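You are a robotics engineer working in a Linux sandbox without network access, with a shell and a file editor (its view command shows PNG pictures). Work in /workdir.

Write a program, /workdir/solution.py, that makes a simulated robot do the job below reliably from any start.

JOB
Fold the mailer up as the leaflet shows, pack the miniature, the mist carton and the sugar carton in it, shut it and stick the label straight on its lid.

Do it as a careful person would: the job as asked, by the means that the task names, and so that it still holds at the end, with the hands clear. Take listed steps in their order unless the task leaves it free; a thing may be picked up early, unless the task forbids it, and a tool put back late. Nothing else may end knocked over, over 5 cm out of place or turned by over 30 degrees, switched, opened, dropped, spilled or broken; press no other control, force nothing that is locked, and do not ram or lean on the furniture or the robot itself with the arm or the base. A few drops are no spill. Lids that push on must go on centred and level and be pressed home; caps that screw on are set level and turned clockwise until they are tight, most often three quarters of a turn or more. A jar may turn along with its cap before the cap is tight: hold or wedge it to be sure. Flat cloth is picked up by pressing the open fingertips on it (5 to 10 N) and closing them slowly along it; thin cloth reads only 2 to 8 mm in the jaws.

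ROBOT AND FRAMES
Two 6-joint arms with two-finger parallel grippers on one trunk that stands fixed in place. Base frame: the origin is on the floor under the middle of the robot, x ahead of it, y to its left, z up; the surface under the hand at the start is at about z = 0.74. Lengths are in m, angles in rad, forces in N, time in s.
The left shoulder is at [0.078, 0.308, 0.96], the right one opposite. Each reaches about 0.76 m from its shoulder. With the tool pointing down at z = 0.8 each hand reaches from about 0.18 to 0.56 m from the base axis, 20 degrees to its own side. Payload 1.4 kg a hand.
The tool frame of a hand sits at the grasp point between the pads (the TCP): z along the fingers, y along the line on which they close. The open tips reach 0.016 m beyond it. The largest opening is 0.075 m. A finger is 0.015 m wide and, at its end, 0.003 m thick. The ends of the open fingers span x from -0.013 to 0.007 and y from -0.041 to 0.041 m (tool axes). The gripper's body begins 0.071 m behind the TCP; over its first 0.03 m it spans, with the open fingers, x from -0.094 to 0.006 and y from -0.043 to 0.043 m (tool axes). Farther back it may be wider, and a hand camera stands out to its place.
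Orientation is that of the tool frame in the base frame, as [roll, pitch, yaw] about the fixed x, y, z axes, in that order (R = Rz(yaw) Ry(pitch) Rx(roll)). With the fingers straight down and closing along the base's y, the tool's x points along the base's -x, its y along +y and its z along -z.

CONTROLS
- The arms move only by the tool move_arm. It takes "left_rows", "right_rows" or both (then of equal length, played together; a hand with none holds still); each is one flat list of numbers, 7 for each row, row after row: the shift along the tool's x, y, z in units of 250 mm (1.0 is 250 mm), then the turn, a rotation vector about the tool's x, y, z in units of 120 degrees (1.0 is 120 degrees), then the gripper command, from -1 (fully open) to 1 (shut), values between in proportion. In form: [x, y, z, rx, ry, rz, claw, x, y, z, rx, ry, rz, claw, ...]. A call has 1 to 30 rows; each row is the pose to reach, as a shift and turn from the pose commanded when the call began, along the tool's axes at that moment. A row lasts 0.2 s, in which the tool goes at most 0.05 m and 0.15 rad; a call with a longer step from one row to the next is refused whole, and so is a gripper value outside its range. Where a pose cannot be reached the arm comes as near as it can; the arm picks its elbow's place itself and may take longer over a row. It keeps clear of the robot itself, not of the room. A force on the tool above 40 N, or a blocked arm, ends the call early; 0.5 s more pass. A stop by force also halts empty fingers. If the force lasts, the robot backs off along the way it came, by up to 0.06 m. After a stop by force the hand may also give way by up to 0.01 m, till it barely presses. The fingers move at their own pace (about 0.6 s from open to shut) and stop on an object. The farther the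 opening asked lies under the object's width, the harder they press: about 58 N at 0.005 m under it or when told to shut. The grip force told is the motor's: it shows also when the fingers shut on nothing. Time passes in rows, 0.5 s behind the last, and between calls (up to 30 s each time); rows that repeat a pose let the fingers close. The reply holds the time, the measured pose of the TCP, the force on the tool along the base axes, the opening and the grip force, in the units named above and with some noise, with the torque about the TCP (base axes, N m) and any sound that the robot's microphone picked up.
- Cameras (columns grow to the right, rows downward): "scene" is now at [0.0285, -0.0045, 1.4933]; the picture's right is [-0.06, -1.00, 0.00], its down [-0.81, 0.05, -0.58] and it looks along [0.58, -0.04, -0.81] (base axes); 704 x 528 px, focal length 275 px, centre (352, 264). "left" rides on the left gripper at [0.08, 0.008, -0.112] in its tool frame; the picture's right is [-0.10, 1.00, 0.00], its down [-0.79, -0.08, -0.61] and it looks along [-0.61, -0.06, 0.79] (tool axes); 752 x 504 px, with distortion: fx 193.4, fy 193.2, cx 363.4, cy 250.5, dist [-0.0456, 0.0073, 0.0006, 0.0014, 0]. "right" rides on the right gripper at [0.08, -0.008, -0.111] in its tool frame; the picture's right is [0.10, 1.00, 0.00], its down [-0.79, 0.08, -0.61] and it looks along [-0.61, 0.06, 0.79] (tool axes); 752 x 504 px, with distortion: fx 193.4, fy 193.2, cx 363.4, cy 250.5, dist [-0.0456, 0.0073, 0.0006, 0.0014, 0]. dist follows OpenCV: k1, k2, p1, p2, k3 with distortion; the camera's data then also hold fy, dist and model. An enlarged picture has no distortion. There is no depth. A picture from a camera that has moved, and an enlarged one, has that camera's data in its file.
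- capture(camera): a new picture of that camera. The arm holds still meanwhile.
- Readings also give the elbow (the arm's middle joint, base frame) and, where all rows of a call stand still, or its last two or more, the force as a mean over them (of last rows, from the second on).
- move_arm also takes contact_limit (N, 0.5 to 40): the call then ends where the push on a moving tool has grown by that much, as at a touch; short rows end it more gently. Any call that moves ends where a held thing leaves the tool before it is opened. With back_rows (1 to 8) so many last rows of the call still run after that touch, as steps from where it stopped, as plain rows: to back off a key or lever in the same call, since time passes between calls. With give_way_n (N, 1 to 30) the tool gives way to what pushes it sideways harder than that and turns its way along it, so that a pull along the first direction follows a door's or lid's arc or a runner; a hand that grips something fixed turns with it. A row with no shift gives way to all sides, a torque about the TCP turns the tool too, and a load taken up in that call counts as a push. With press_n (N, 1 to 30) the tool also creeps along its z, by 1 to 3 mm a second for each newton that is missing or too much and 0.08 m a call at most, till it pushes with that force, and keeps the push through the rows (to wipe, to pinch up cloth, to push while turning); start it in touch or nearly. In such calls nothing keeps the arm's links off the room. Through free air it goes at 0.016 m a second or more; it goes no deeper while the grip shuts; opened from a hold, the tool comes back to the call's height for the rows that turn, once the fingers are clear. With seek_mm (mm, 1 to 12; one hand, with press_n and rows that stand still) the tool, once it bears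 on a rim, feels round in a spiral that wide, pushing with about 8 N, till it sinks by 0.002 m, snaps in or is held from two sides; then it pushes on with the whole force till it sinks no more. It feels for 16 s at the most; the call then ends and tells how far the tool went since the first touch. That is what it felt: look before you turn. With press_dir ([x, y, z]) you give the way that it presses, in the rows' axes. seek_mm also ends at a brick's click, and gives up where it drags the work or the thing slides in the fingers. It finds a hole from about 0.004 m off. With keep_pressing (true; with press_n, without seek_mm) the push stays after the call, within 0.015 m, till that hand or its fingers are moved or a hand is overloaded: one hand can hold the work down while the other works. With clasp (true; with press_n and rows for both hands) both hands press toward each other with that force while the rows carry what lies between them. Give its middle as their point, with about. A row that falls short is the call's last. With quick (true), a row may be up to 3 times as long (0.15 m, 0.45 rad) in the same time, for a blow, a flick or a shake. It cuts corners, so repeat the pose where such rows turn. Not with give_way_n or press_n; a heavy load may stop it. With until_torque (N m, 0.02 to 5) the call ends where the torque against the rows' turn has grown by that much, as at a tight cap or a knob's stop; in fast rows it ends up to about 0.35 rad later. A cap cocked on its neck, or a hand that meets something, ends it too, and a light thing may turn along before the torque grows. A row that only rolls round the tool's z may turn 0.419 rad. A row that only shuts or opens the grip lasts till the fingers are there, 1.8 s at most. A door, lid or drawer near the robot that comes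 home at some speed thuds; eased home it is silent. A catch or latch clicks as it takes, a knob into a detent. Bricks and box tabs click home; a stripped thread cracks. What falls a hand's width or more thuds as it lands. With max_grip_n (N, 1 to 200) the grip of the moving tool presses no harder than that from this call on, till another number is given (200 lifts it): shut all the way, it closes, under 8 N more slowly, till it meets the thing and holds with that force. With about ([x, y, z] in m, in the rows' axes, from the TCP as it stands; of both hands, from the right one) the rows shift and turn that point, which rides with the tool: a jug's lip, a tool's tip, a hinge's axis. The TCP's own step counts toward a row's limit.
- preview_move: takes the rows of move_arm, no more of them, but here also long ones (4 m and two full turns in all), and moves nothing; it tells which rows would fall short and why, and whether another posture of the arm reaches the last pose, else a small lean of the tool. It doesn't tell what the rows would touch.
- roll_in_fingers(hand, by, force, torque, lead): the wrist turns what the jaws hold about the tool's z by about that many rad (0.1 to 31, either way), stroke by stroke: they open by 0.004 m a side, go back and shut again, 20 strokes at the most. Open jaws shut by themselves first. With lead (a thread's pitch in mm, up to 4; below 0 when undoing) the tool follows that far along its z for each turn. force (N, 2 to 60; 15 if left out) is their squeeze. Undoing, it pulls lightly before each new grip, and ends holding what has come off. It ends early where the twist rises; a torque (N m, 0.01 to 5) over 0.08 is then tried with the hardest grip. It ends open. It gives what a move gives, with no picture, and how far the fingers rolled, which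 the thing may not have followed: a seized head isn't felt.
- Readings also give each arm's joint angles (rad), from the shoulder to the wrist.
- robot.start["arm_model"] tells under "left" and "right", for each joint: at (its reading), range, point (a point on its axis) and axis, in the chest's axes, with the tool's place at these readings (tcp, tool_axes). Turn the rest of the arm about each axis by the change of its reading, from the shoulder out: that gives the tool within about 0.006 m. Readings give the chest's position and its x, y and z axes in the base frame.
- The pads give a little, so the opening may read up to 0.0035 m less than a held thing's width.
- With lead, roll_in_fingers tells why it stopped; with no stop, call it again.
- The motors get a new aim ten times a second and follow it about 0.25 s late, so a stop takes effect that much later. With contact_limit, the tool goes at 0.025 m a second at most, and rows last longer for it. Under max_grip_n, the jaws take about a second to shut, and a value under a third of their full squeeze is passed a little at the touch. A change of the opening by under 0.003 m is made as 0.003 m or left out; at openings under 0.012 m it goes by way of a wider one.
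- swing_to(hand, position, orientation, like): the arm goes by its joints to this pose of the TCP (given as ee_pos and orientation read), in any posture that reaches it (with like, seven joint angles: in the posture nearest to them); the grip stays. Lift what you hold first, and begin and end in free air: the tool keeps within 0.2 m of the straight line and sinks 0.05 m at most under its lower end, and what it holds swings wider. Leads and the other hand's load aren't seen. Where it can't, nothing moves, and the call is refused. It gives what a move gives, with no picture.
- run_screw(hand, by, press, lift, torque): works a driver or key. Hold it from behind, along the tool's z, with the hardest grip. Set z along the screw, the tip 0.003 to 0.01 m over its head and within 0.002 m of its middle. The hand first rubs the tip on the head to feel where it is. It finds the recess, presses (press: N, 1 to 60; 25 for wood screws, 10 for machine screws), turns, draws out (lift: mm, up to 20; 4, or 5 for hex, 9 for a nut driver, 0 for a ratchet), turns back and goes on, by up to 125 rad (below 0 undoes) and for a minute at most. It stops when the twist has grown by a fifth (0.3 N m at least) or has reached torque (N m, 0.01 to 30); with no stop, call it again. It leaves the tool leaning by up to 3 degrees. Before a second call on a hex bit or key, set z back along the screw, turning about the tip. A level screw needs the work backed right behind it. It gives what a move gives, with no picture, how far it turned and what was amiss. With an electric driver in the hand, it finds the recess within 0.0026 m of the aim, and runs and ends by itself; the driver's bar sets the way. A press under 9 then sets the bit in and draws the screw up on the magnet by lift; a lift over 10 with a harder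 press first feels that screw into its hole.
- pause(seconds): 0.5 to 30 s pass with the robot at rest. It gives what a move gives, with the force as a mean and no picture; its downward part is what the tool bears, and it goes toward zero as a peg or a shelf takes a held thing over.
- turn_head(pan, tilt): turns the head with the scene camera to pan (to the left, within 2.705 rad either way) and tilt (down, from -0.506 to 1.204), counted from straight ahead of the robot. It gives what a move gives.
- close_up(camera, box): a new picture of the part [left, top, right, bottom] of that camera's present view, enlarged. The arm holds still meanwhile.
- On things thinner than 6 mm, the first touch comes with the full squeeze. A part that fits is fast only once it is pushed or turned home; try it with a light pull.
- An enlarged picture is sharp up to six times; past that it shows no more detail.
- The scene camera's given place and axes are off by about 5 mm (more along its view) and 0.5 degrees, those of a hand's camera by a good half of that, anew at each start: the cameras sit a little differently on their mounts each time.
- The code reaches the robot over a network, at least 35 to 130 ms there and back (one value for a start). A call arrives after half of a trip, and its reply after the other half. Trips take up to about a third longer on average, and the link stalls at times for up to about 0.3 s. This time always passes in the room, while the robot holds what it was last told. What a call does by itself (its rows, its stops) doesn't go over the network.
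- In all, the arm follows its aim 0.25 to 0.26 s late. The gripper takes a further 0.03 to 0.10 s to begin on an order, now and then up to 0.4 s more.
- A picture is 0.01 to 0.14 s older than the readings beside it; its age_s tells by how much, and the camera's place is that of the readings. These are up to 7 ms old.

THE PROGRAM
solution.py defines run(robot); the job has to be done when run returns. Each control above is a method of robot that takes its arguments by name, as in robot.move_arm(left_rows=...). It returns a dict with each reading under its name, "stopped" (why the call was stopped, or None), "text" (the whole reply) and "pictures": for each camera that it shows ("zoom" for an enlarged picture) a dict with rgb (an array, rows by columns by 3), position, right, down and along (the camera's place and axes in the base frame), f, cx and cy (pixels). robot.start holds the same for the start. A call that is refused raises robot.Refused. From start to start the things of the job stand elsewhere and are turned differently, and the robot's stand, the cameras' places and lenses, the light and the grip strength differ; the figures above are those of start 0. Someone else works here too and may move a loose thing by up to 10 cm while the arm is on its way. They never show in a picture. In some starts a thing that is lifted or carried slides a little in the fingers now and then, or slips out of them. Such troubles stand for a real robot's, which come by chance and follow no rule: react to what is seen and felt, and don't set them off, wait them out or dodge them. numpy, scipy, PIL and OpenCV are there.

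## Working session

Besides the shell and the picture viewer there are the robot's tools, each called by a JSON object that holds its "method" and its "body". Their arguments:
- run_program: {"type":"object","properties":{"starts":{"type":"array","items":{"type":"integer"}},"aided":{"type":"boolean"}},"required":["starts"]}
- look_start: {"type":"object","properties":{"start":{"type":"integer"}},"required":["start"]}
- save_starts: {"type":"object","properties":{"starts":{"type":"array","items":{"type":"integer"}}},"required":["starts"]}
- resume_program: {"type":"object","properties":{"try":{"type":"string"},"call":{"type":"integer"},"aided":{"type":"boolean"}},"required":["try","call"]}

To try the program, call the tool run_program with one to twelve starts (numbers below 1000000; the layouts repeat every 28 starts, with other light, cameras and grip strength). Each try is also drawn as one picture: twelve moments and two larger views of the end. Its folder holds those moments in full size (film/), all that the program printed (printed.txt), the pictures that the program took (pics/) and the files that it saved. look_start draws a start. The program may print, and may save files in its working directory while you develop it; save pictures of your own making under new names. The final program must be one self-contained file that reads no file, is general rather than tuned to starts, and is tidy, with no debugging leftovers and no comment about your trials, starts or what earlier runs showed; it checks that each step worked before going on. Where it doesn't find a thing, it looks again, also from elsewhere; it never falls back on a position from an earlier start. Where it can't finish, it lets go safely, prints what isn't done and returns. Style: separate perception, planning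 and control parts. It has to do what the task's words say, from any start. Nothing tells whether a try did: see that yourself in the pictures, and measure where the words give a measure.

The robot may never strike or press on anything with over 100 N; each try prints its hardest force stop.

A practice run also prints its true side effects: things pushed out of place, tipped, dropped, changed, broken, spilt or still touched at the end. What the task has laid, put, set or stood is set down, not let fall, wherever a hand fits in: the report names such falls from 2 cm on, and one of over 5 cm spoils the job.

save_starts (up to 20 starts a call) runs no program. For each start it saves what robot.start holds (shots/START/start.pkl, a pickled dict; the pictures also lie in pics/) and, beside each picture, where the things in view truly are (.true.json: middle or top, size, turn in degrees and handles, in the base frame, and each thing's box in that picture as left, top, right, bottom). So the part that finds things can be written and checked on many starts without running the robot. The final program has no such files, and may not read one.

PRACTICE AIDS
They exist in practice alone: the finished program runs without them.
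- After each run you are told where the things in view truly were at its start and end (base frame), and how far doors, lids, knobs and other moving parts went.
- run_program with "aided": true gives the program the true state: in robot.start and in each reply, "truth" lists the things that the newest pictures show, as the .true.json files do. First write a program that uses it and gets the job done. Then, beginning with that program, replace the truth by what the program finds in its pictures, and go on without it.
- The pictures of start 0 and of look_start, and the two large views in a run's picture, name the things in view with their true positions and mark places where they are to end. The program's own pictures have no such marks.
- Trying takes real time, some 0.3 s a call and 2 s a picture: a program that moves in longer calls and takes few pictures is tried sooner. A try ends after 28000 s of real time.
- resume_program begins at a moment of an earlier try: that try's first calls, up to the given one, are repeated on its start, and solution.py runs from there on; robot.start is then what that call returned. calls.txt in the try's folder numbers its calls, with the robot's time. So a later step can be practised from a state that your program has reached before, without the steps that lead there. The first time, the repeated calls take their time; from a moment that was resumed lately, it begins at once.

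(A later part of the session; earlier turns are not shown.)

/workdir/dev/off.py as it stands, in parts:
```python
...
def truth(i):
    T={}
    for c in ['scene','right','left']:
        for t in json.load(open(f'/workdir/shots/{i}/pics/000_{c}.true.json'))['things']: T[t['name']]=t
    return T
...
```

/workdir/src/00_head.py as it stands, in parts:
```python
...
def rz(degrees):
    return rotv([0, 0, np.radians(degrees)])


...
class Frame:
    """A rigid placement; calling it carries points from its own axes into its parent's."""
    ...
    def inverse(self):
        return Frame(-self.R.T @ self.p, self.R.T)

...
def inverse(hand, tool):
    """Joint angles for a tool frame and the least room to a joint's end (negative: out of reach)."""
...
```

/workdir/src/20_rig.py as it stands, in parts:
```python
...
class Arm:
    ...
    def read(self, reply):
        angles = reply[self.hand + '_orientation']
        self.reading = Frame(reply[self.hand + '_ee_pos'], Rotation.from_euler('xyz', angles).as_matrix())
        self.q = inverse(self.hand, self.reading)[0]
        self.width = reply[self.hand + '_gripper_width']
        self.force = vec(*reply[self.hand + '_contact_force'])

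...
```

```bash
cd /workdir && cat src/20_rig.py src/30_job.py dev/dbg.py dev/mk.sh dev/off.py dev/e5.py
```

```text
# ----------------------------------------------------------------------------------------------
# Control
# ----------------------------------------------------------------------------------------------

OPEN = 0.075
FRICTION = vec(.0055, .016, .013, .008, .009, .008)     # how far each joint stays behind its command, rad
BACKLASH = vec(.003, .0007, .0007, .0009, .0026, .002)
STIFFNESS = vec(80., 80., 80., 10., 10., 10.)           # N m / rad


class Aim:
    """A tool frame to be reached, the jaws' opening there and the force to put on what it touches."""

    def __init__(self, frame, width, push=(0, 0, 0)):
        self.frame, self.width, self.push = frame, width, np.array(push, float)

    def toward(self, other, s):
        a, b = self.frame, other.frame
        frame = Frame(a.p + s * (b.p - a.p), a.R @ rotv(s * logv(a.R.T @ b.R)))
        return Aim(frame, self.width + s * (other.width - self.width), self.push + s * (other.push - self.push))

    def carried(self, frame):
        return Aim(frame @ self.frame, self.width, frame.R @ self.push)

    def shifted(self, shift):
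        return Aim(Frame(self.frame.p + shift, self.frame.R), self.width, self.push)


class Arm:
    """One arm's state: what it was told, and what that takes to overcome friction."""

    def __init__(self, hand, reply):
        self.hand, self.model = hand, ArmModel(hand)
        self.read(reply)
        self.lash = np.zeros(6)
        self.restart()

    def read(self, reply):
        angles = reply[self.hand + '_orientation']
        self.reading = Frame(reply[self.hand + '_ee_pos'], Rotation.from_euler('xyz', angles).as_matrix())
        self.q = inverse(self.hand, self.reading)[0]
        self.width = reply[self.hand + '_gripper_width']
        self.force = vec(*reply[self.hand + '_contact_force'])

    def restart(self):
        self.command, self.goal, self.lead = Aim(self.reading, self.width), self.q, np.zeros(6)
        self.aim = Aim(self.tool, self.width)

    @property
    def true_q(self):
        return self.q - self.lash

    @property
    def tool(self):
        return self.model.tool(self.true_q)

    def refit(self, sights):
        fit_arm(self.model, sights)
        self.aim = Aim(self.model.tool(self.goal), self.aim.width)

    def advance(self, aim):
        """Carry the plan on to an aim; gives what the motors have to be told for it."""
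        goal, _ = self.model.solve(aim.frame)
        limit = np.maximum(FRICTION, np.abs(self.lead) - np.abs(goal - self.goal))
        self.lead = np.clip(self.lead + 3 * (goal - self.goal), -limit, limit)
        self.lash = np.clip(self.lash + (goal - self.goal), -BACKLASH, BACKLASH)
        self.goal, self.aim = goal, aim
        tool, points, axes = chain(self.hand, goal)
        give = np.cross(axes, tool.p - points) @ aim.push / STIFFNESS
        return Aim(forward(self.hand, np.clip(goal + self.lead + self.lash + give, Q_LO + 0.01, Q_HI - 0.01)), aim.width)

    def rows(self, commands):
        """move_arm's rows for these commands."""
        rows, origin = [], self.command.frame.inverse()
        for command in commands:
            step = origin @ command.frame
            rows += [*(step.p / 0.25), *(logv(step.R) / np.radians(120)), np.clip(1 - 2 * command.width / OPEN, -1, 1)]
        self.command = commands[-1]
        return [float(v) for v in rows]


def cut(here, plans, shift, turn, jaw):
    """Cut the hands' lists of aims into steps of limited size; the k-th aims of both are reached together."""
    paths = {hand: [] for hand in plans}
    for k in range(max(map(len, plans.values()))):
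        there = {hand: plan[k] if k < len(plan) and plan[k] else here[hand] for hand, plan in plans.items()}
        count = 1
        for hand in plans:
            step = here[hand].frame.inverse() @ there[hand].frame
            count = max(count, np.linalg.norm(step.p) / shift, np.linalg.norm(logv(step.R)) / turn,
                        abs(there[hand].width - here[hand].width) / jaw,
                        np.linalg.norm(there[hand].push - here[hand].push) / 2.5)
        count = int(np.ceil(count - 1e-6))
        for hand in plans:
            paths[hand] += [here[hand].toward(there[hand], (i + 1) / count) for i in range(count)]
        here = there
    return paths


class Rig:
    """The robot, moved and read in the table's frame."""

    def __init__(self, robot):
        self.robot, self.reply = robot, robot.start
        self.arms = {hand: Arm(hand, robot.start) for hand in HANDS}
        self.eye_error = Frame()
        self.overview = None

    def take(self, reply):
        self.reply = reply
        for arm in self.arms.values():
            arm.read(reply)

    def move(self, speed=0.12, options=None, **plans):
        paths = cut({hand: self.arms[hand].aim for hand in plans}, plans, 0.2 * speed, min(0.12, 0.04 + 0.6 * speed), 0.026)
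        for hand, path in paths.items():
            rooms = [self.arms[hand].model.solve(aim.frame)[1] for aim in path]
            if min(rooms) < 0:
                raise Trouble(f'the {hand} hand cannot reach {np.round(path[np.argmin(rooms)].frame.p, 3)}')
        self.play(paths, options or {})

    def play(self, paths, options):
        commands = {hand: [self.arms[hand].advance(aim) for aim in path] for hand, path in paths.items()}
        commands = cut({hand: self.arms[hand].command for hand in paths}, commands, 0.049, 0.148, OPEN)
        for first in range(0, len(next(iter(commands.values()))), 30):
            rows = {hand + '_rows': self.arms[hand].rows(part[first:first + 30]) for hand, part in commands.items()}
            self.take(self.robot.move_arm(**rows, **options))
            if self.reply['stopped']:
                for hand in paths:
                    self.arms[hand].restart()
                raise Trouble(f"a move was stopped ({self.reply['stopped']})")

    def settle(self, *hands, tolerance=0.0012, tries=2):
        """Take out what friction has left between a free hand and its aim."""
        for _ in range(tries):
            off = [h for h in hands if np.linalg.norm(self.arms[h].tool.p - self.arms[h].aim.frame.p) > tolerance]
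            if not off:
                return
            for hand in off:
                arm = self.arms[hand]
                error = arm.goal - arm.true_q
                reverse = (error * arm.lead < 0) & (np.abs(error) > 0.002)
                arm.lead = np.where(reverse, np.sign(error) * 0.85 * FRICTION, arm.lead + error)
            self.play({hand: [self.arms[hand].aim] for hand in off}, {})

    def look(self, point=None, size=None):
        """A picture from the head camera: all of it, or enlarged to show size (m, top to bottom) round a point."""
        if point is None:
            view = self.overview = View(self.robot.capture(camera='scene')['pictures']['scene'])
        else:
            whole = self.overview
            radius = max(size / 2 * whole.f[0] / ((point - whole.frame.p) @ whole.frame.R[:, 2]), 30) * vec(4 / 3, 1)
            radius = np.minimum(radius, whole.size / 2)
            middle = np.clip(whole.project(point), radius, whole.size - radius)
            box = [int(round(v)) for v in (*(middle - radius), *(middle + radius))]
            view = View(self.robot.close_up(camera='scene', box=box)['pictures']['zoom'])
        view.frame = self.eye_error @ view.frame
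        return view

    def hand_view(self, hand):
        """A picture from a hand's camera, and that camera's mount on the tool."""
        arm = self.arms[hand]
        view = View(self.robot.capture(camera=hand)['pictures'][hand])
        mount = arm.reading.inverse() @ view.frame
        view.frame = arm.model.camera(arm.true_q, mount)
        return view, mount


# ----------------------------------------------------------------------------------------------
# The job
# ----------------------------------------------------------------------------------------------

def parked(hand):
    return Aim(Frame([0.24, 0.52 * SIDE[hand], 1.0], DOWN), OPEN)


def find_blank(rig):
    blank, score = search_blank(rig.look())
    if score < 0.3:
        raise Trouble('the blank is not in sight')
    view = rig.look(blank(mm(0, 60, 0)), 0.46)
    return fit_blank(view, blank)[0], view


def calibrate(rig, blank, hand):
    """Look at the flat blank from several postures and fit the arm's errors."""
    arm, s = rig.arms[hand], SIDE[hand]
    middle = vec(blank.p[0], blank.p[1], TABLE)
    # place (ahead, outward, up), lean to the side, lean ahead, roll
    stations = [((0, 80, 160), 0, 0, 0), ((30, 60, 130), 10, 0, -70), ((40, 130, 120), 40, 10, -20), ((-40, 140, 110), 45, 30, 50),
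                ((-40, 30, 130), 5, 30, 0), ((-20, -20, 130), 20, 10, 70), ((20, -30, 130), 0, 5, 100), ((-20, 110, 120), -15, -10, 40),
                ((-50, 90, 110), 0, 0, -80)]
    sights = []
    for place, side, ahead, roll in stations:
        aim = Aim(Frame(middle + mm(*place) * [1, s, 1], rx(-s * side) @ ry(-ahead) @ rz(-s * roll) @ DOWN), OPEN)
        if arm.model.solve(aim.frame)[1] < 0.05:
            print('skip', hand, place)
            continue
        rig.move(speed=0.18, **{hand: [aim]})
        view, mount = rig.hand_view(hand)
        starts = [np.zeros(6)] if len(sights) > 1 else [np.r_[0, 0, 0, v] for v in np.r_[np.zeros((1, 3)), 0.07 * np.eye(3), -0.07 * np.eye(3)]]
        reaches = (16, 10, 6, 4, 3) if len(sights) > 1 else (25, 16, 10, 6, 4, 3)
        frame, edges, hits = max((fit_camera(view, view.frame.nudged(x), blank, reaches) for x in starts), key=lambda fit: fit[2])
        if hits > 90:
            sights.append((arm.true_q, mount, edges))
            arm.refit(sights)
        print(hand, hits, len(edges.points), np.round((frame.p - view.frame.p) * 1000, 1), np.round(np.degrees(logv(frame.R @ view.frame.R.T)), 1))
    print(hand, [round(float(np.median(np.abs(e.misfit(arm.model.camera(q, m))))), 2) for q, m, e in sights], np.round(arm.model.x * 1000, 1))
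    rig.move(speed=0.2, **{hand: [parked(hand)]})


import pickle
np.set_printoptions(precision=4, suppress=True, linewidth=170)
LOG = []



class Spy:
    """Counts calls, and logs pictures and truth."""
    def __init__(self, robot):
        self.r = robot; self.start = robot.start; self.Refused = robot.Refused; self.n = globals().get('CALL0', 0); self.truth = {}
    def __getattr__(self, name):
        def call(**kw):
            rep = getattr(self.r, name)(**kw); self.n += 1
            if rep.get('truth'):
                self.truth = {t['name'].replace('mailer ', ''): t for t in rep['truth']}
            return rep
        return call


def angles(g, tag=''):
    T = g.robot.truth
    m = T.get('mailer', {})
    print(f'#{g.robot.n} t={g.reply["t"]}', tag, m.get('centre'), m.get('yaw'), m.get('tilt'), ' '.join(f"{''.join(w[0] for w in k.split())}={t['now']:.0f}" for k, t in sorted(T.items()) if 'now' in t and abs(t['now']) > 0.5))


def tell(g, h, tag='', F=None):
    a = g.arms[h]; F = (F or Frame()).inverse()
    print(f'#{g.robot.n}', tag, h[0], 'tip', np.round(F(a.tool(vec(0, 0, TIP))) * 1000, 1), 'err', np.round(F.R @ (a.tool(vec(0, 0, TIP)) - a.aim.frame(vec(0, 0, TIP))) * 1000, 1),
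          'F', np.round(F.R @ a.force, 1), 'w', a.width)


def keep(g, **extra):
    """Store the state for a resume from this call."""
    st = dict(arms={h: dict(x=a.model.x, lash=a.lash, lead=a.lead, goal=a.goal, command=(a.command.frame.p, a.command.frame.R, a.command.width), aim=(a.aim.frame.p, a.aim.frame.R, a.aim.width, a.aim.push)) for h, a in g.arms.items()},
              eye=(g.eye_error.p, g.eye_error.R), n=g.robot.n, reply={k: v for k, v in g.reply.items() if k not in ('pictures', 'truth', 'text')},
              extra={k: (('F', v.p, v.R) if isinstance(v, Frame) else v) for k, v in extra.items()})
    pickle.dump(st, open(f'state{g.robot.n}.pkl', 'wb'))
    print('kept', g.robot.n)


def restore(robot):
    st = pickle.loads(STATE)
    r = Spy(robot); r.n = st['n']; r.start = st['reply']
    g = Rig(r)
    for h, s in st['arms'].items():
        a = g.arms[h]; a.model.x, a.lash, a.lead, a.goal = s['x'], s['lash'], s['lead'], s['goal']
        a.command = Aim(Frame(*s['command'][:2]), s['command'][2]); a.aim = Aim(Frame(*s['aim'][:2]), *s['aim'][2:])
    g.eye_error = Frame(*st['eye'])
    g.look()
    return g, {k: (Frame(v[1], v[2]) if isinstance(v, tuple) and v and v[0] == 'F' else v) for k, v in st['extra'].items()}


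def tipaim(P, z, xh, w=0., push=(0, 0, 0), finger=0):
    """Fingertip at P (mm), fingers along z, tool x near xh."""
    z = unit(z); x = unit(np.asarray(xh, float) - z * (z @ xh)); R = np.array([x, np.cross(z, x), z]).T
    return Aim(Frame(np.asarray(P, float) / 1000 - R @ vec(0, finger * (w / 2 + 0.0015), TIP), R), w, push)
def sd(d): return np.sin(np.radians(d))
def cd(d): return np.cos(np.radians(d))
def snap(g, B, tag='', at=(0, 40, 20), size=0.42):
    v = g.look(B(mm(*at)), size); angles(g, tag); return v


def tellf(g, h, tag, F, finger):
    a = g.arms[h]; F = F.inverse(); o = vec(0, finger * (a.width / 2 + 0.0015), TIP); o2 = vec(0, finger * (a.aim.width / 2 + 0.0015), TIP)
    print(f'#{g.robot.n}', tag, h[0], 'tip', np.round(F(a.tool(o)) * 1000, 1), 'aim', np.round(F(a.aim.frame(o2)) * 1000, 1), 'F', np.round(F.R @ a.force, 1), 'w', a.width)
#!/bin/bash
# usage: mk.sh main.py [state.pkl]
cd /workdir; cat src/*.py dev/dbg.py $1 > solution.py
if [ -n "$2" ]; then python3 -c "print('\nSTATE =', repr(open('$2','rb').read()))" >> solution.py; fi
python3 -m py_compile solution.py
import sys,os,glob,json,time
for f in sorted(glob.glob('/workdir/src/*.py'))+['/workdir/dev/dbg.py']: exec(compile(open(f).read(),f,'exec'))
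sys.path.insert(0,'/workdir/dev')
from mont import mont
def lastrun(): return sorted(glob.glob('/workdir/runs/*'))[-1]
def bgr(v): return cv2.cvtColor(v.rgb,cv2.COLOR_RGB2BGR)
def loadview(png):
    j=json.load(open(png[:-4]+'.json')); j['rgb']=cv2.cvtColor(cv2.imread(png),cv2.COLOR_BGR2RGB); return View(j)
def truth(i):
    T={}
    for c in ['scene','right','left']:
        for t in json.load(open(f'/workdir/shots/{i}/pics/000_{c}.true.json'))['things']: T[t['name']]=t
    return T
def dots(im,uv,col=(0,0,255),r=1):
    for u in np.atleast_2d(uv):
        if np.abs(u).max()<3000: cv2.circle(im,tuple(np.round(u*8).astype(int)),r*8,col,-1,cv2.LINE_AA,3)

def run(robot):
    g, st = restore(robot); B = st['blank']
    def go(speed=0.1, **k): g.move(speed=speed, **{h: [a.carried(B) for a in v] for h, v in k.items()})
    D = (0, 0, -1); zr=(-sd(20),0,-cd(20))
    go(right=[tipaim((30, -80, 150), zr, (0, -1, 0)), tipaim((30, -80, 15), zr, (0, -1, 0))]); go(0.03, right=[tipaim((30, -80, 3), zr, (0, -1, 0)), tipaim((30, -80, 3), zr, (0, -1, 0), push=(-3, 0, -14))])
    y=-72
    def arc(a,r,off=0): return (-90-r*cd(a)-off*sd(a), y, 1.5+r*sd(a)-off*cd(a))
    first=True
    for tilt,F in ((35,6),(15,6),(55,6)):
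        z = (sd(tilt), 0, -cd(tilt)); X = (0, -1, 0)
        def T(P,push=(0,0,0),w=0.06): return tipaim(P,z,X,w,push,finger=1)
        go(left=[T((-140, y, 60)), T((-140, y, 12))]); g.settle('left')
        go(0.03, left=[T((-140, y, 1), (0, 0, 0))]); tellf(g, 'left', 'down', B, 1)
        go(0.02, left=[T((-133, y, 1), (0, 0, -1)), T((-133, y, 1), (F, 0, -1))]); tellf(g, 'left', 'in', B, 1)
        for a in (10,25,45):
            go(0.02, left=[T(arc(a,43), (F*.7*cd(a), 0, -F*.7*sd(a)))]); tellf(g, 'left', a, B, 1)
            snap(g, B, f'{a}', (-110, -60, 0), 0.16)
        go(0.03, left=[T(arc(45,43)),T(arc(35,65))])
        snap(g, B, f'free', (-110, -60, 0), 0.16)
        if g.robot.truth['left front ear']['now']>4: break
    else: return
    def T(P,push=(0,0,0),w=0.0): return tipaim(P,z,X,w,push,finger=1)
    go(0.03, left=[T((-160,y,10)),T((-150,y,2)),T((-120,y,2),(2,0,0))]); snap(g, B, f'under again', (-110, -60, 0), 0.16)
    for th in (45,70,90,120,150,175):
        go(0.04, left=[T(arc(a,30,5)) for a in np.arange(max(20,th-50),th+1,5)])
        snap(g, B, f'at {th}', (-110, -60, 0), 0.16)
        go(0.06, left=[T(arc(a,30,5)) for a in np.arange(th,14,-15)])
        snap(g, B, f'off {th}', (-110, -60, 0), 0.16)
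        if th==90:
          g.robot.pause(seconds=10)
          snap(g, B, f'off {th} later', (-110, -60, 0), 0.16)
```

```bash
cd /workdir && ls pics runs/011_start5 runs/011_start5/pics | head -80; cat shots/5/pics/000_scene.true.json | head -c 3000
```

```text
pics:
all.png
blank.png
blank_raw.png
m.png

runs/011_start5:
calls.txt
film
film.png
pics
printed.txt
solution.py

runs/011_start5/pics:
047_scene.json
047_scene.png
060_zoom.json
060_zoom.png
062_zoom.json
062_zoom.png
064_zoom.json
064_zoom.png
066_zoom.json
066_zoom.png
075_zoom.json
075_zoom.png
077_zoom.json
077_zoom.png
079_zoom.json
079_zoom.png
081_zoom.json
081_zoom.png
090_zoom.json
090_zoom.png
092_zoom.json
092_zoom.png
095_zoom.json
095_zoom.png
097_zoom.json
097_zoom.png
100_zoom.json
100_zoom.png
102_zoom.json
102_zoom.png
104_zoom.json
104_zoom.png
107_zoom.json
107_zoom.png
109_zoom.json
109_zoom.png
111_zoom.json
111_zoom.png
114_zoom.json
114_zoom.png
117_zoom.json
117_zoom.png
119_zoom.json
119_zoom.png
121_zoom.json
121_zoom.png
124_zoom.json
124_zoom.png
126_zoom.json
126_zoom.png
128_zoom.json
128_zoom.png
131_zoom.json
131_zoom.png
{"time_s": 0.0, "things": [{"name": "mailer", "centre": [0.425, -0.045, 0.741], "size": [0.186, 0.093, 0.003], "yaw": -96.0, "tilt": 0, "foot_top_z": [0.74, 0.743], "box": [325, 222, 389, 252]}, {"name": "miniature", "centre": [0.374, 0.265, 0.75], "size": [0.098, 0.048, 0.02], "yaw": -5.0, "tilt": 0, "foot_top_z": [0.74, 0.76], "box": [238, 241, 263, 275]}, {"name": "mailer inside", "top": [0.429, -0.046, 0.743], "size": [0.142, 0.066], "yaw": -96.0}, {"name": "mist carton", "centre": [0.59, 0.196, 0.748], "size": [0.098, 0.03, 0.017], "yaw": -11.0, "tilt": 0, "foot_top_z": [0.74, 0.757], "box": [269, 180, 286, 209]}, {"name": "sugar carton", "centre": [0.428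, 0.373, 0.748], "size": [0.07, 0.05, 0.016], "yaw": 153.0, "tilt": 0, "foot_top_z": [0.74, 0.756], "box": [200, 230, 230, 257]}, {"name": "label", "centre": [0.407, -0.37, 0.815], "size": [0.048, 0.066, 0.0], "yaw": -101.0, "tilt": 0, "foot_top_z": [0.815, 0.816], "box": [467, 211, 486, 233]}, {"name": "label feeder", "centre": [0.456, -0.38, 0.777], "size": [0.12, 0.118, 0.075], "yaw": -101.0, "tilt": 0, "foot_top_z": [0.74, 0.815], "box": [446, 189, 498, 237]}, {"name": "mailer right inner wall", "centre": [0.405, -0.244, 0.741], "handles": [[0.403, -0.269, 0.741]], "moves": "turns", "axis": [-1.0, 0.1, 0.0], "pivot": [0.408, -0.212, 0.741], "now": -0.0, "shut_open": [90.0, 0.0], "box": [413, 225, 437, 251]}, {"name": "mailer right wall top", "centre": [0.409, -0.208, 0.741], "moves": "turns", "axis": [-1.0, 0.1, 0.0], "pivot": [0.409, -0.205, 0.741], "now": -0.0, "shut_open": [90.0, 0.0], "box": [411, 225, 415, 251]}, {"name": "mailer right front ear", "centre": [0.336, -0.147, 0.741], "handles": [[0.338, -0.162, 0.741]], "moves": "turns", "axis": [-1.0, 0.1, 0.0], "pivot": [0.336, -0.127, 0.741], "now": -0.0, "shut_open": [90.0, 0.0], "box": [388, 252, 404, 272]}, {"name": "mailer right outer wall", "centre": [0.412, -0.172, 0.741], "moves": "turns", "axis": [-1.0, 0.1, 0.0], "pivot": [0.416, -0.138, 0.741], "now": -0.0, "shut_open": [90.0, 0.0], "box": [389, 223, 413, 253]}, {"name": "mailer right back ear", "centre": [0.492, -0.163, 0.741], "handles": [[0.487, -0.176, 0.741]], "moves": "turns", "axis": [-1.0, 0.1, 0.0], "pivot": [0.496, -0.143, 0.741], "now": 0.0, "shut_open": [90.0, 0.0], "box": [387, 206, 401, 223]}]}
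```

View /workdir/start0/pics/000_scene.png

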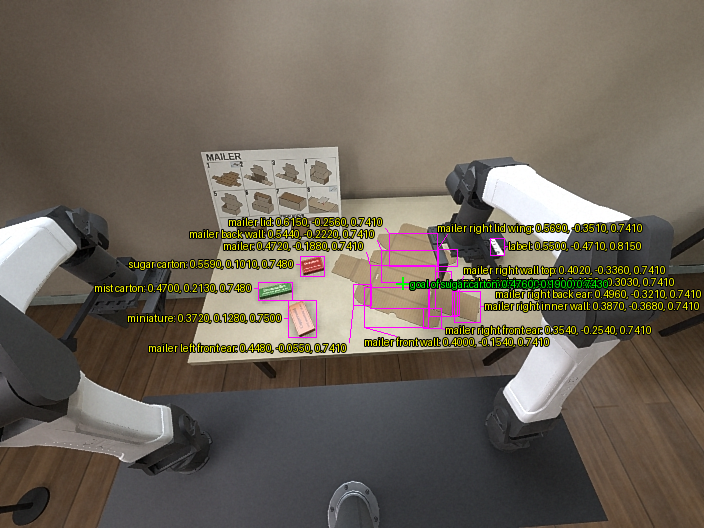

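```bash
cd /workdir && ls runs/002_start0/pics runs/003_start5/pics | head -60; python3 -c "
import json
for i in (5,0):
  T={}
  for c in ['scene','right','left']:
    for t in json.load(open(f'shots/{i}/pics/000_{c}.true.json'))['things']: T[t['name']]=t
  for k,t in T.items():
    if 'pivot' in t: print(i,k,t['shut_open'],t.get('handles'),t['pivot'],t['axis'])
"
```

```text
runs/002_start0/pics:
000_left.json
000_left.png
000_right.json
000_right.png
000_scene.json
000_scene.png
001_zoom.json
001_zoom.png
002_zoom.json
002_zoom.png
003_zoom.json
003_zoom.png
004_zoom.json
004_zoom.png
005_zoom.json
005_zoom.png
006_zoom.json
006_zoom.png
007_zoom.json
007_zoom.png
008_zoom.json
008_zoom.png
009_zoom.json
009_zoom.png
010_zoom.json
010_zoom.png

runs/003_start5/pics:
000_left.json
000_left.png
000_right.json
000_right.png
000_scene.json
000_scene.png
002_scene.json
002_scene.png
004_right.json
004_right.png
006_right.json
006_right.png
009_right.json
009_right.png
011_right.json
011_right.png
013_right.json
013_right.png
015_right.json
015_right.png
018_right.json
018_right.png
020_right.json
020_right.png
022_right.json
022_right.png
025_right.json
025_right.png
027_right.json
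027_right.png
030_right.json
5 mailer right inner wall [90.0, 0.0] [[0.403, -0.269, 0.741]] [0.408, -0.212, 0.741] [-1.0, 0.1, 0.0]
5 mailer right wall top [90.0, 0.0] None [0.409, -0.205, 0.741] [-1.0, 0.1, 0.0]
5 mailer right front ear [90.0, 0.0] [[0.338, -0.162, 0.741]] [0.336, -0.127, 0.741] [-1.0, 0.1, 0.0]
5 mailer right outer wall [90.0, 0.0] None [0.416, -0.138, 0.741] [-1.0, 0.1, 0.0]
5 mailer right back ear [90.0, 0.0] [[0.487, -0.176, 0.741]] [0.496, -0.143, 0.741] [-1.0, 0.1, 0.0]
0 mailer right front ear [90.0, 0.0] [[0.351, -0.268, 0.741]] [0.361, -0.235, 0.741] [-0.9, 0.43, 0.0]
0 mailer right outer wall [90.0, 0.0] None [0.432, -0.272, 0.741] [-0.9, 0.43, 0.0]
0 mailer right wall top [90.0, 0.0] None [0.403, -0.333, 0.741] [-0.9, 0.43, 0.0]
0 mailer right inner wall [90.0, 0.0] [[0.376, -0.391, 0.741]] [0.401, -0.339, 0.741] [-0.9, 0.43, 0.0]
0 mailer front wall [90.0, 0.0] None [0.43, -0.168, 0.741] [0.43, 0.9, 0.0]
0 mailer right back ear [90.0, 0.0] [[0.486, -0.332, 0.741]] [0.507, -0.304, 0.741] [-0.9, 0.43, 0.0]
0 mailer back wall [90.0, 0.0] None [0.514, -0.208, 0.741] [-0.43, -0.9, 0.0]
0 mailer right lid wing [90.0, 0.0] [[0.565, -0.378, 0.741]] [0.579, -0.329, 0.741] [-0.9, 0.43, 0.0]
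0 mailer left front ear [90.0, 0.0] [[0.458, -0.043, 0.741]] [0.438, -0.072, 0.741] [0.9, -0.43, 0.0]
0 mailer lid [90.0, 0.0] None [0.575, -0.236, 0.741] [-0.43, -0.9, 0.0]
```

View /workdir/pics/blank.png

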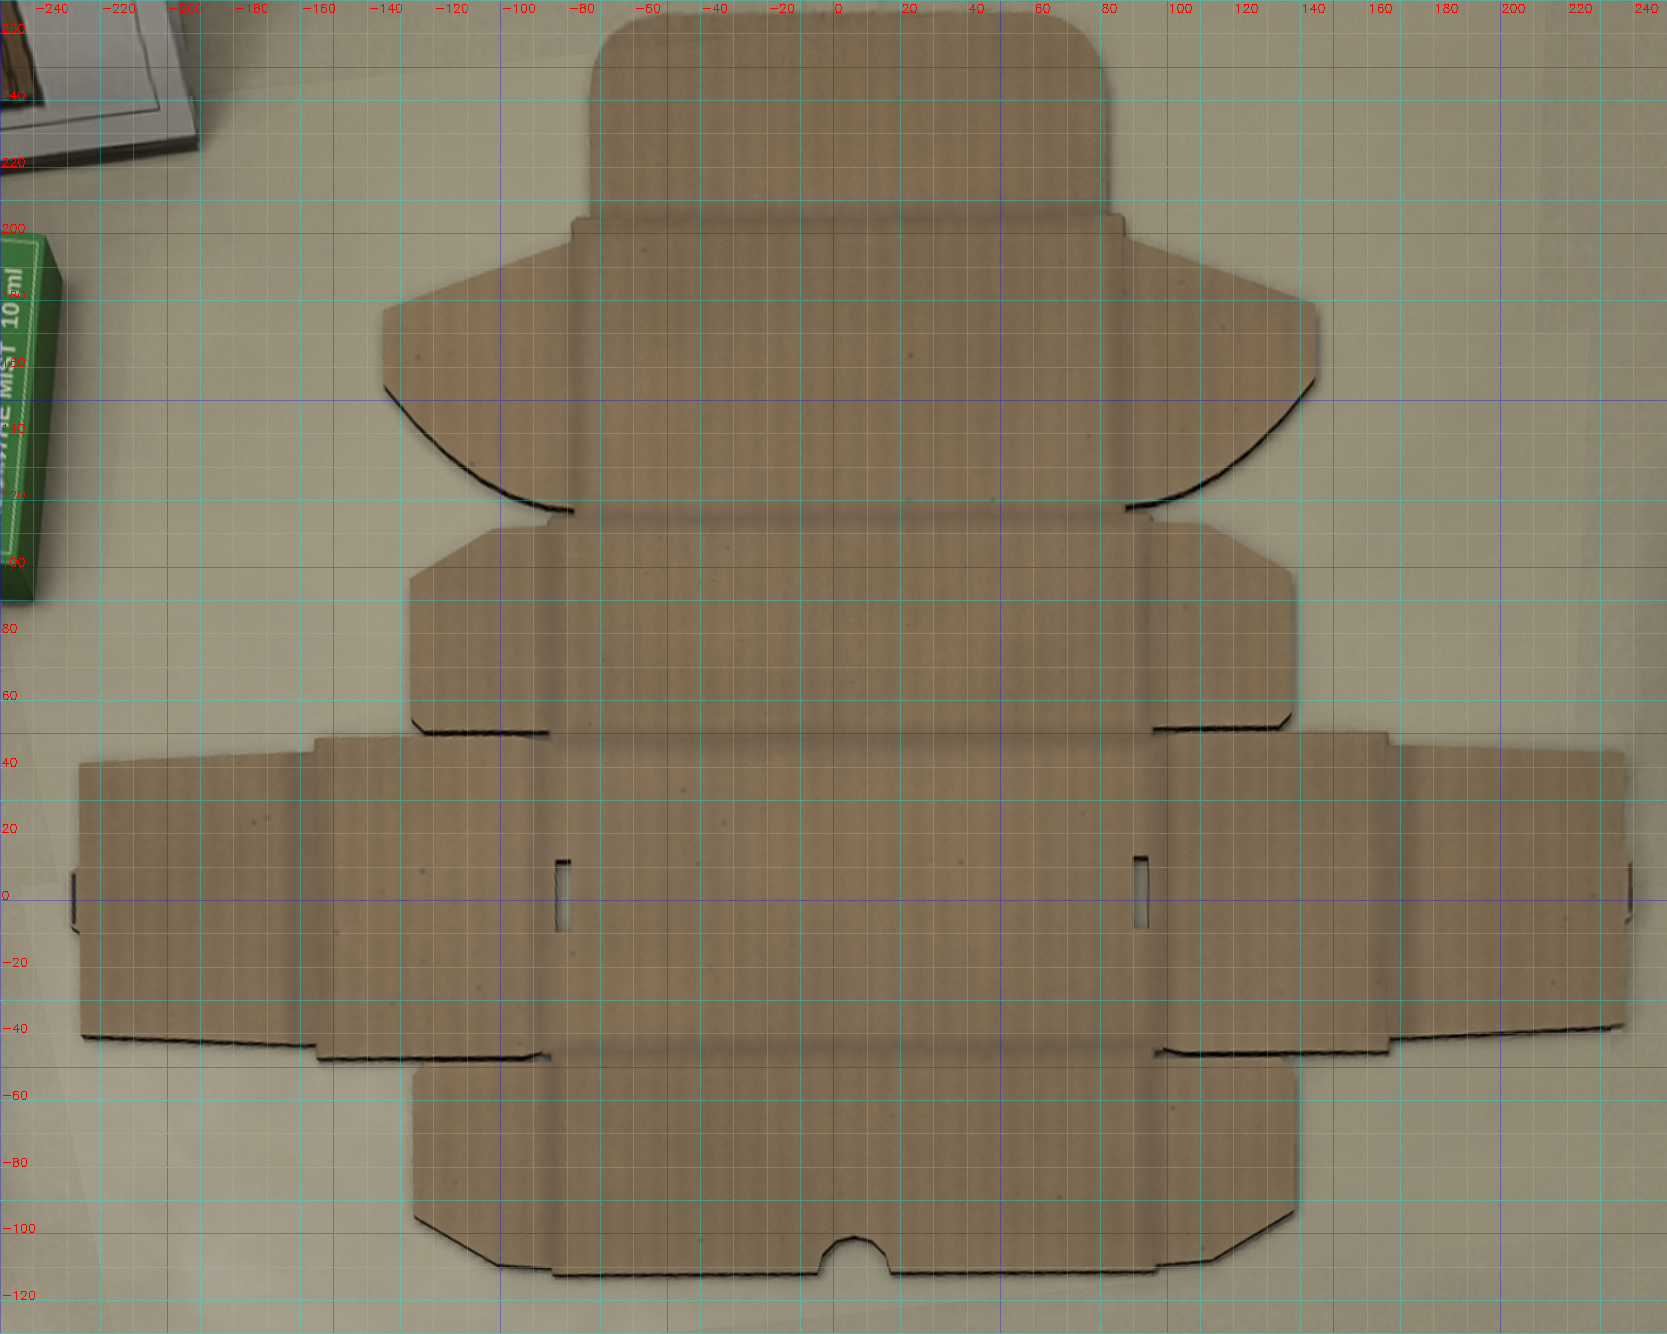

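```bash
cd /workdir && ls runs/011_start5/film && cat dev/mont.py && python3 -c "
import cv2
im=cv2.imread('runs/011_start5/film.png'); print(im.shape)
import glob
for f in sorted(glob.glob('runs/011_start5/film/*'))[:3]: print(f,cv2.imread(f).shape)
"
```

```text
00_52s.png
01_56s.png
02_71s.png
03_77s.png
04_89s.png
05_94s.png
06_105s.png
07_111s.png
08_124s.png
09_134s.png
10_154s.png
11_154s.png
import sys,cv2,numpy as np
def mont(files,cols,out='pics/m.png',w=None,crop=None):
    ims=[]
    for f in files:
        im=cv2.imread(f) if isinstance(f,str) else f
        if crop: im=im[crop[1]:crop[3],crop[0]:crop[2]]
        if w: im=cv2.resize(im,(w,int(im.shape[0]*w/im.shape[1])),interpolation=cv2.INTER_AREA)
        im=im.copy()
        if isinstance(f,str): cv2.putText(im,f.split('/')[-1][:-4],(4,16),0,0.5,(0,255,255),1)
        ims.append(im)
    H=max(i.shape[0] for i in ims);W=max(i.shape[1] for i in ims)
    rows=(len(ims)+cols-1)//cols
    o=np.zeros((rows*H,cols*W,3),np.uint8)
    for k,i in enumerate(ims): o[k//cols*H:k//cols*H+i.shape[0],k%cols*W:k%cols*W+i.shape[1]]=i
    cv2.imwrite(out,o)
if __name__=='__main__':
    mont(sys.argv[3:],int(sys.argv[1]),w=int(sys.argv[2]) or None)
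(1000, 1280, 3)
runs/011_start5/film/00_52s.png (400, 640, 3)
runs/011_start5/film/01_56s.png (400, 640, 3)
runs/011_start5/film/02_71s.png (400, 640, 3)
```

View /workdir/runs/011_start5/film.png

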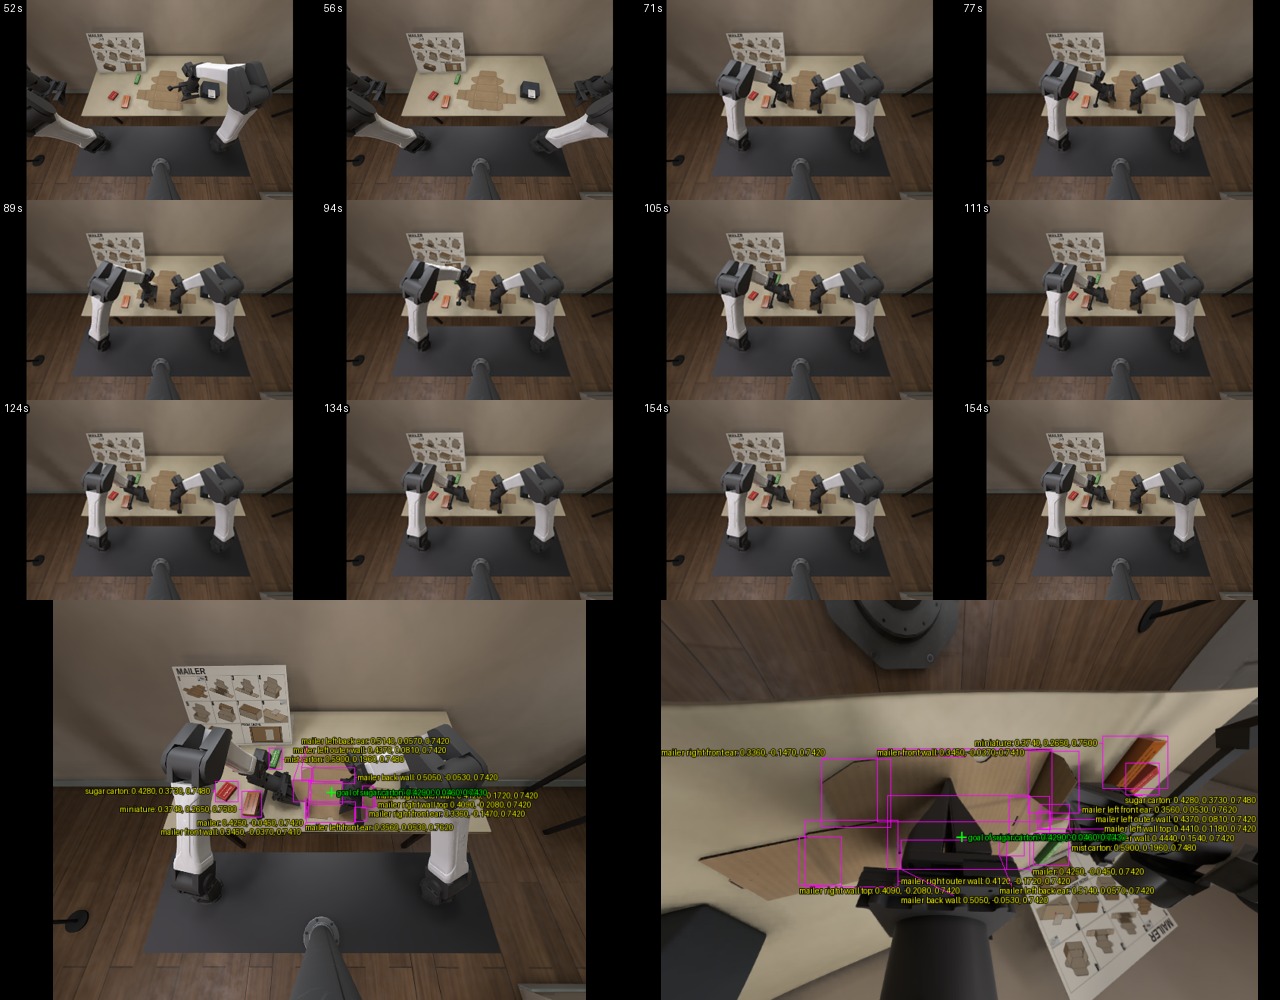

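```bash
cd /workdir && cat > /tmp/a.py <<'E'
exec(open('/workdir/dev/off.py').read())
import collections
acc=collections.defaultdict(list); cen=collections.defaultdict(list); han=collections.defaultdict(list)
for i in range(20):
    T=truth(i)
    if 'mailer' not in T: print(i,'no mailer'); continue
    m=T['mailer']; 
    # refine yaw from pivots
    F=Frame([*m['centre'][:2],0.74],rz(m['yaw'])).inverse()
    for k,t in T.items():
        if 'pivot' in t:
            acc[k].append(F(t['pivot'])); cen[k].append(F(t['centre']))
            if t.get('handles'): han[k].append(F(t['handles'][0]))
for k in sorted(acc): print(k,len(acc[k]),np.round(np.mean(acc[k],0)*1000,1),np.round(np.mean(cen[k],0)*1000,1),np.round(np.mean(han[k],0)*1000,1) if han[k] else '')
for i in range(20):
    T=truth(i); print(i,[(k[:6],T[k]['centre'][:2],T[k]['yaw']) for k in ('mailer','miniature','mist carton','sugar carton','label feeder') if k in T])
E
python3 /tmp/a.py
```

```text
mailer back wall 13 [ 0.  46.5  1. ] [ 0.3 80.1  1. ] 
mailer front wall 14 [  0.1 -46.4   1.1] [ -0.1 -79.8   1.1] 
mailer left back ear 3 [-90.1  80.5   1. ] [-110.5   78.7    1. ] [-124.6   74.7    1. ]
mailer left front ear 11 [-90.  -80.7   1. ] [-110.3  -78.3    1. ] [-124.6  -74.8    1. ]
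mailer left inner wall 6 [-167.1    0.3    1. ] [-199.8   -0.1    1. ] [-225.4    0.3    1. ]
mailer left lid wing 2 [-81.5 157.    1. ] [-105.9  158.     1. ] [-131.5  165.7    1. ]
mailer left outer wall 10 [-93.4   0.2   1. ] [-127.2    0.1    1. ] 
mailer left wall top 8 [-160.5   -0.     1. ] [-164.     0.1    1. ] 
mailer lid 7 [  0.1 113.5   1. ] [  0.3 158.4   1. ] 
mailer right back ear 19 [89.9 80.8  1. ] [110.4  78.4   1. ] [124.4  74.8   1. ]
mailer right front ear 18 [ 89.9 -80.8   1.1] [110.2 -78.5   1.1] [124.3 -74.9   1.1]
mailer right inner wall 17 [167.4  -0.    1.1] [199.9  -0.2   1.1] [225.3  -0.2   1.1]
mailer right lid wing 9 [ 82.4 156.8   1. ] [106.6 157.3   1. ] [132.5 165.1   1. ]
mailer right outer wall 20 [93.3 -0.   1.1] [127.1  -0.    1.1] 
mailer right wall top 20 [160.3  -0.1   1.1] [163.8  -0.1   1.1] 
mailer tuck flap 3 [  1.1 203.3   1. ] [  1.4 233.3   1. ] [  1.1 255.4   1. ]
0 [('mailer', [0.472, -0.188], -115.0), ('miniat', [0.372, 0.128], 23.0), ('mist c', [0.47, 0.213], -78.0), ('sugar ', [0.559, 0.101], -76.0)]
1 [('mailer', [0.46, 0.029], -130.0), ('miniat', [0.348, 0.379], 31.0), ('mist c', [0.4, 0.246], -131.0), ('sugar ', [0.54, 0.383], 162.0)]
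2 [('mailer', [0.399, -0.023], -119.0), ('miniat', [0.423, 0.415], -161.0), ('mist c', [0.423, 0.266], -130.0), ('sugar ', [0.566, 0.301], -48.0)]
3 [('mailer', [0.383, -0.1], -86.0), ('miniat', [0.369, 0.195], 48.0), ('mist c', [0.461, 0.336], 161.0), ('sugar ', [0.491, 0.13], -75.0)]
4 [('mailer', [0.42, -0.05], -95.0), ('miniat', [0.465, 0.323], -29.0), ('mist c', [0.565, 0.154], 82.0), ('sugar ', [0.587, 0.311], 28.0)]
5 [('mailer', [0.425, -0.045], -96.0), ('miniat', [0.374, 0.265], -5.0), ('mist c', [0.59, 0.196], -11.0), ('sugar ', [0.428, 0.373], 153.0), ('label ', [0.456, -0.38], -101.0)]
6 [('mailer', [0.391, 0.004], -79.0), ('miniat', [0.311, 0.311], 66.0), ('mist c', [0.449, 0.299], 33.0), ('sugar ', [0.46, 0.407], -5.0)]
7 [('mailer', [0.372, -0.094], -81.0), ('miniat', [0.467, 0.265], 126.0), ('mist c', [0.535, 0.118], -36.0), ('sugar ', [0.367, 0.403], -176.0), ('label ', [0.462, -0.379], -61.0)]
8 [('mailer', [0.329, -0.158], -113.0), ('miniat', [0.333, 0.326], -147.0), ('mist c', [0.526, -0.019], 43.0), ('sugar ', [0.511, 0.215], -66.0)]
9 [('mailer', [0.407, -0.098], -96.0), ('miniat', [0.366, 0.369], 95.0), ('mist c', [0.528, 0.111], 109.0), ('sugar ', [0.615, 0.227], 146.0)]
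10 [('mailer', [0.439, -0.134], -78.0), ('miniat', [0.385, 0.201], 15.0), ('mist c', [0.488, 0.098], -52.0), ('sugar ', [0.575, 0.228], 60.0)]
11 [('mailer', [0.357, -0.059], 57.0), ('miniat', [0.247, 0.242], 112.0), ('mist c', [0.348, 0.162], -57.0), ('sugar ', [0.371, 0.279], -129.0)]
12 [('mailer', [0.431, -0.013], -156.0), ('miniat', [0.331, 0.285], 52.0), ('mist c', [0.57, 0.229], -79.0), ('sugar ', [0.447, 0.347], 77.0)]
13 [('mailer', [0.528, -0.081], 136.0), ('miniat', [0.613, 0.236], -25.0), ('mist c', [0.6, 0.396], 134.0), ('sugar ', [0.415, 0.289], -25.0)]
14 [('mailer', [0.388, -0.042], -101.0), ('miniat', [0.346, 0.261], 169.0), ('mist c', [0.539, 0.128], -150.0), ('sugar ', [0.463, 0.273], 73.0)]
15 [('mailer', [0.467, -0.038], -80.0), ('miniat', [0.458, 0.294], -175.0), ('mist c', [0.582, 0.298], 65.0), ('sugar ', [0.638, 0.41], -8.0), ('label ', [0.434, -0.382], -93.0)]
16 [('mailer', [0.246, -0.065], -89.0), ('miniat', [0.422, 0.177], -100.0), ('mist c', [0.47, 0.319], -76.0), ('sugar ', [0.509, 0.121], -7.0)]
17 [('mailer', [0.29, -0.065], -95.0), ('miniat', [0.416, 0.206], -114.0), ('mist c', [0.286, 0.259], -9.0), ('sugar ', [0.22, 0.12], 94.0)]
18 [('mailer', [0.381, -0.032], -90.0), ('miniat', [0.473, 0.344], -97.0), ('mist c', [0.583, 0.349], -86.0), ('sugar ', [0.518, 0.231], 171.0)]
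19 [('mailer', [0.452, -0.044], -133.0), ('miniat', [0.367, 0.164], 99.0), ('mist c', [0.422, 0.283], -138.0), ('sugar ', [0.488, 0.193], -178.0), ('label ', [0.485, -0.481], -76.0)]
```

```bash
cd /workdir && python3 dev/mont.py 3 520 runs/011_start5/pics/{060,092,104}_zoom.png runs/004_start5/pics/*zoom.png 2>&1 | tail -1; ls runs/004_start5/pics/*.png runs/005_start5/pics/*.png | tr '\n' ' ' | sed 's#runs/##g; s#/pics##g'
```

```text
004_start5/000_left.png 004_start5/000_right.png 004_start5/000_scene.png 004_start5/003_scene.png 004_start5/004_zoom.png 004_start5/005_zoom.png 004_start5/006_zoom.png 004_start5/007_zoom.png 004_start5/008_zoom.png 004_start5/009_zoom.png 004_start5/010_zoom.png 004_start5/011_zoom.png 004_start5/012_zoom.png 004_start5/013_zoom.png 004_start5/018_zoom.png 004_start5/020_zoom.png 004_start5/022_zoom.png 004_start5/025_zoom.png 004_start5/028_zoom.png 004_start5/030_zoom.png 004_start5/033_zoom.png 004_start5/037_right.png 004_start5/039_right.png 004_start5/041_right.png 004_start5/044_right.png 004_start5/046_right.png 004_start5/048_right.png 004_start5/051_right.png 004_start5/053_right.png 004_start5/055_right.png 004_start5/058_right.png 004_start5/060_right.png 004_start5/063_right.png 004_start5/065_right.png 004_start5/068_right.png 004_start5/070_right.png 004_start5/072_right.png 004_start5/075_right.png 004_start5/077_right.png 004_start5/080_right.png 004_start5/082_right.png 004_start5/085_right.png 004_start5/087_right.png 004_start5/091_left.png 004_start5/094_left.png 004_start5/096_left.png 004_start5/098_left.png 004_start5/101_left.png 004_start5/103_left.png 004_start5/105_left.png 004_start5/108_left.png 004_start5/110_left.png 004_start5/112_left.png 004_start5/115_left.png 004_start5/117_left.png 004_start5/119_left.png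 004_start5/122_left.png 004_start5/124_left.png 004_start5/126_left.png 004_start5/129_left.png 004_start5/131_left.png 004_start5/134_left.png 004_start5/136_left.png 004_start5/138_left.png 004_start5/141_left.png 005_start5/000_left.png 005_start5/000_right.png 005_start5/000_scene.png 005_start5/003_scene.png 005_start5/004_zoom.png 005_start5/006_left.png 
```

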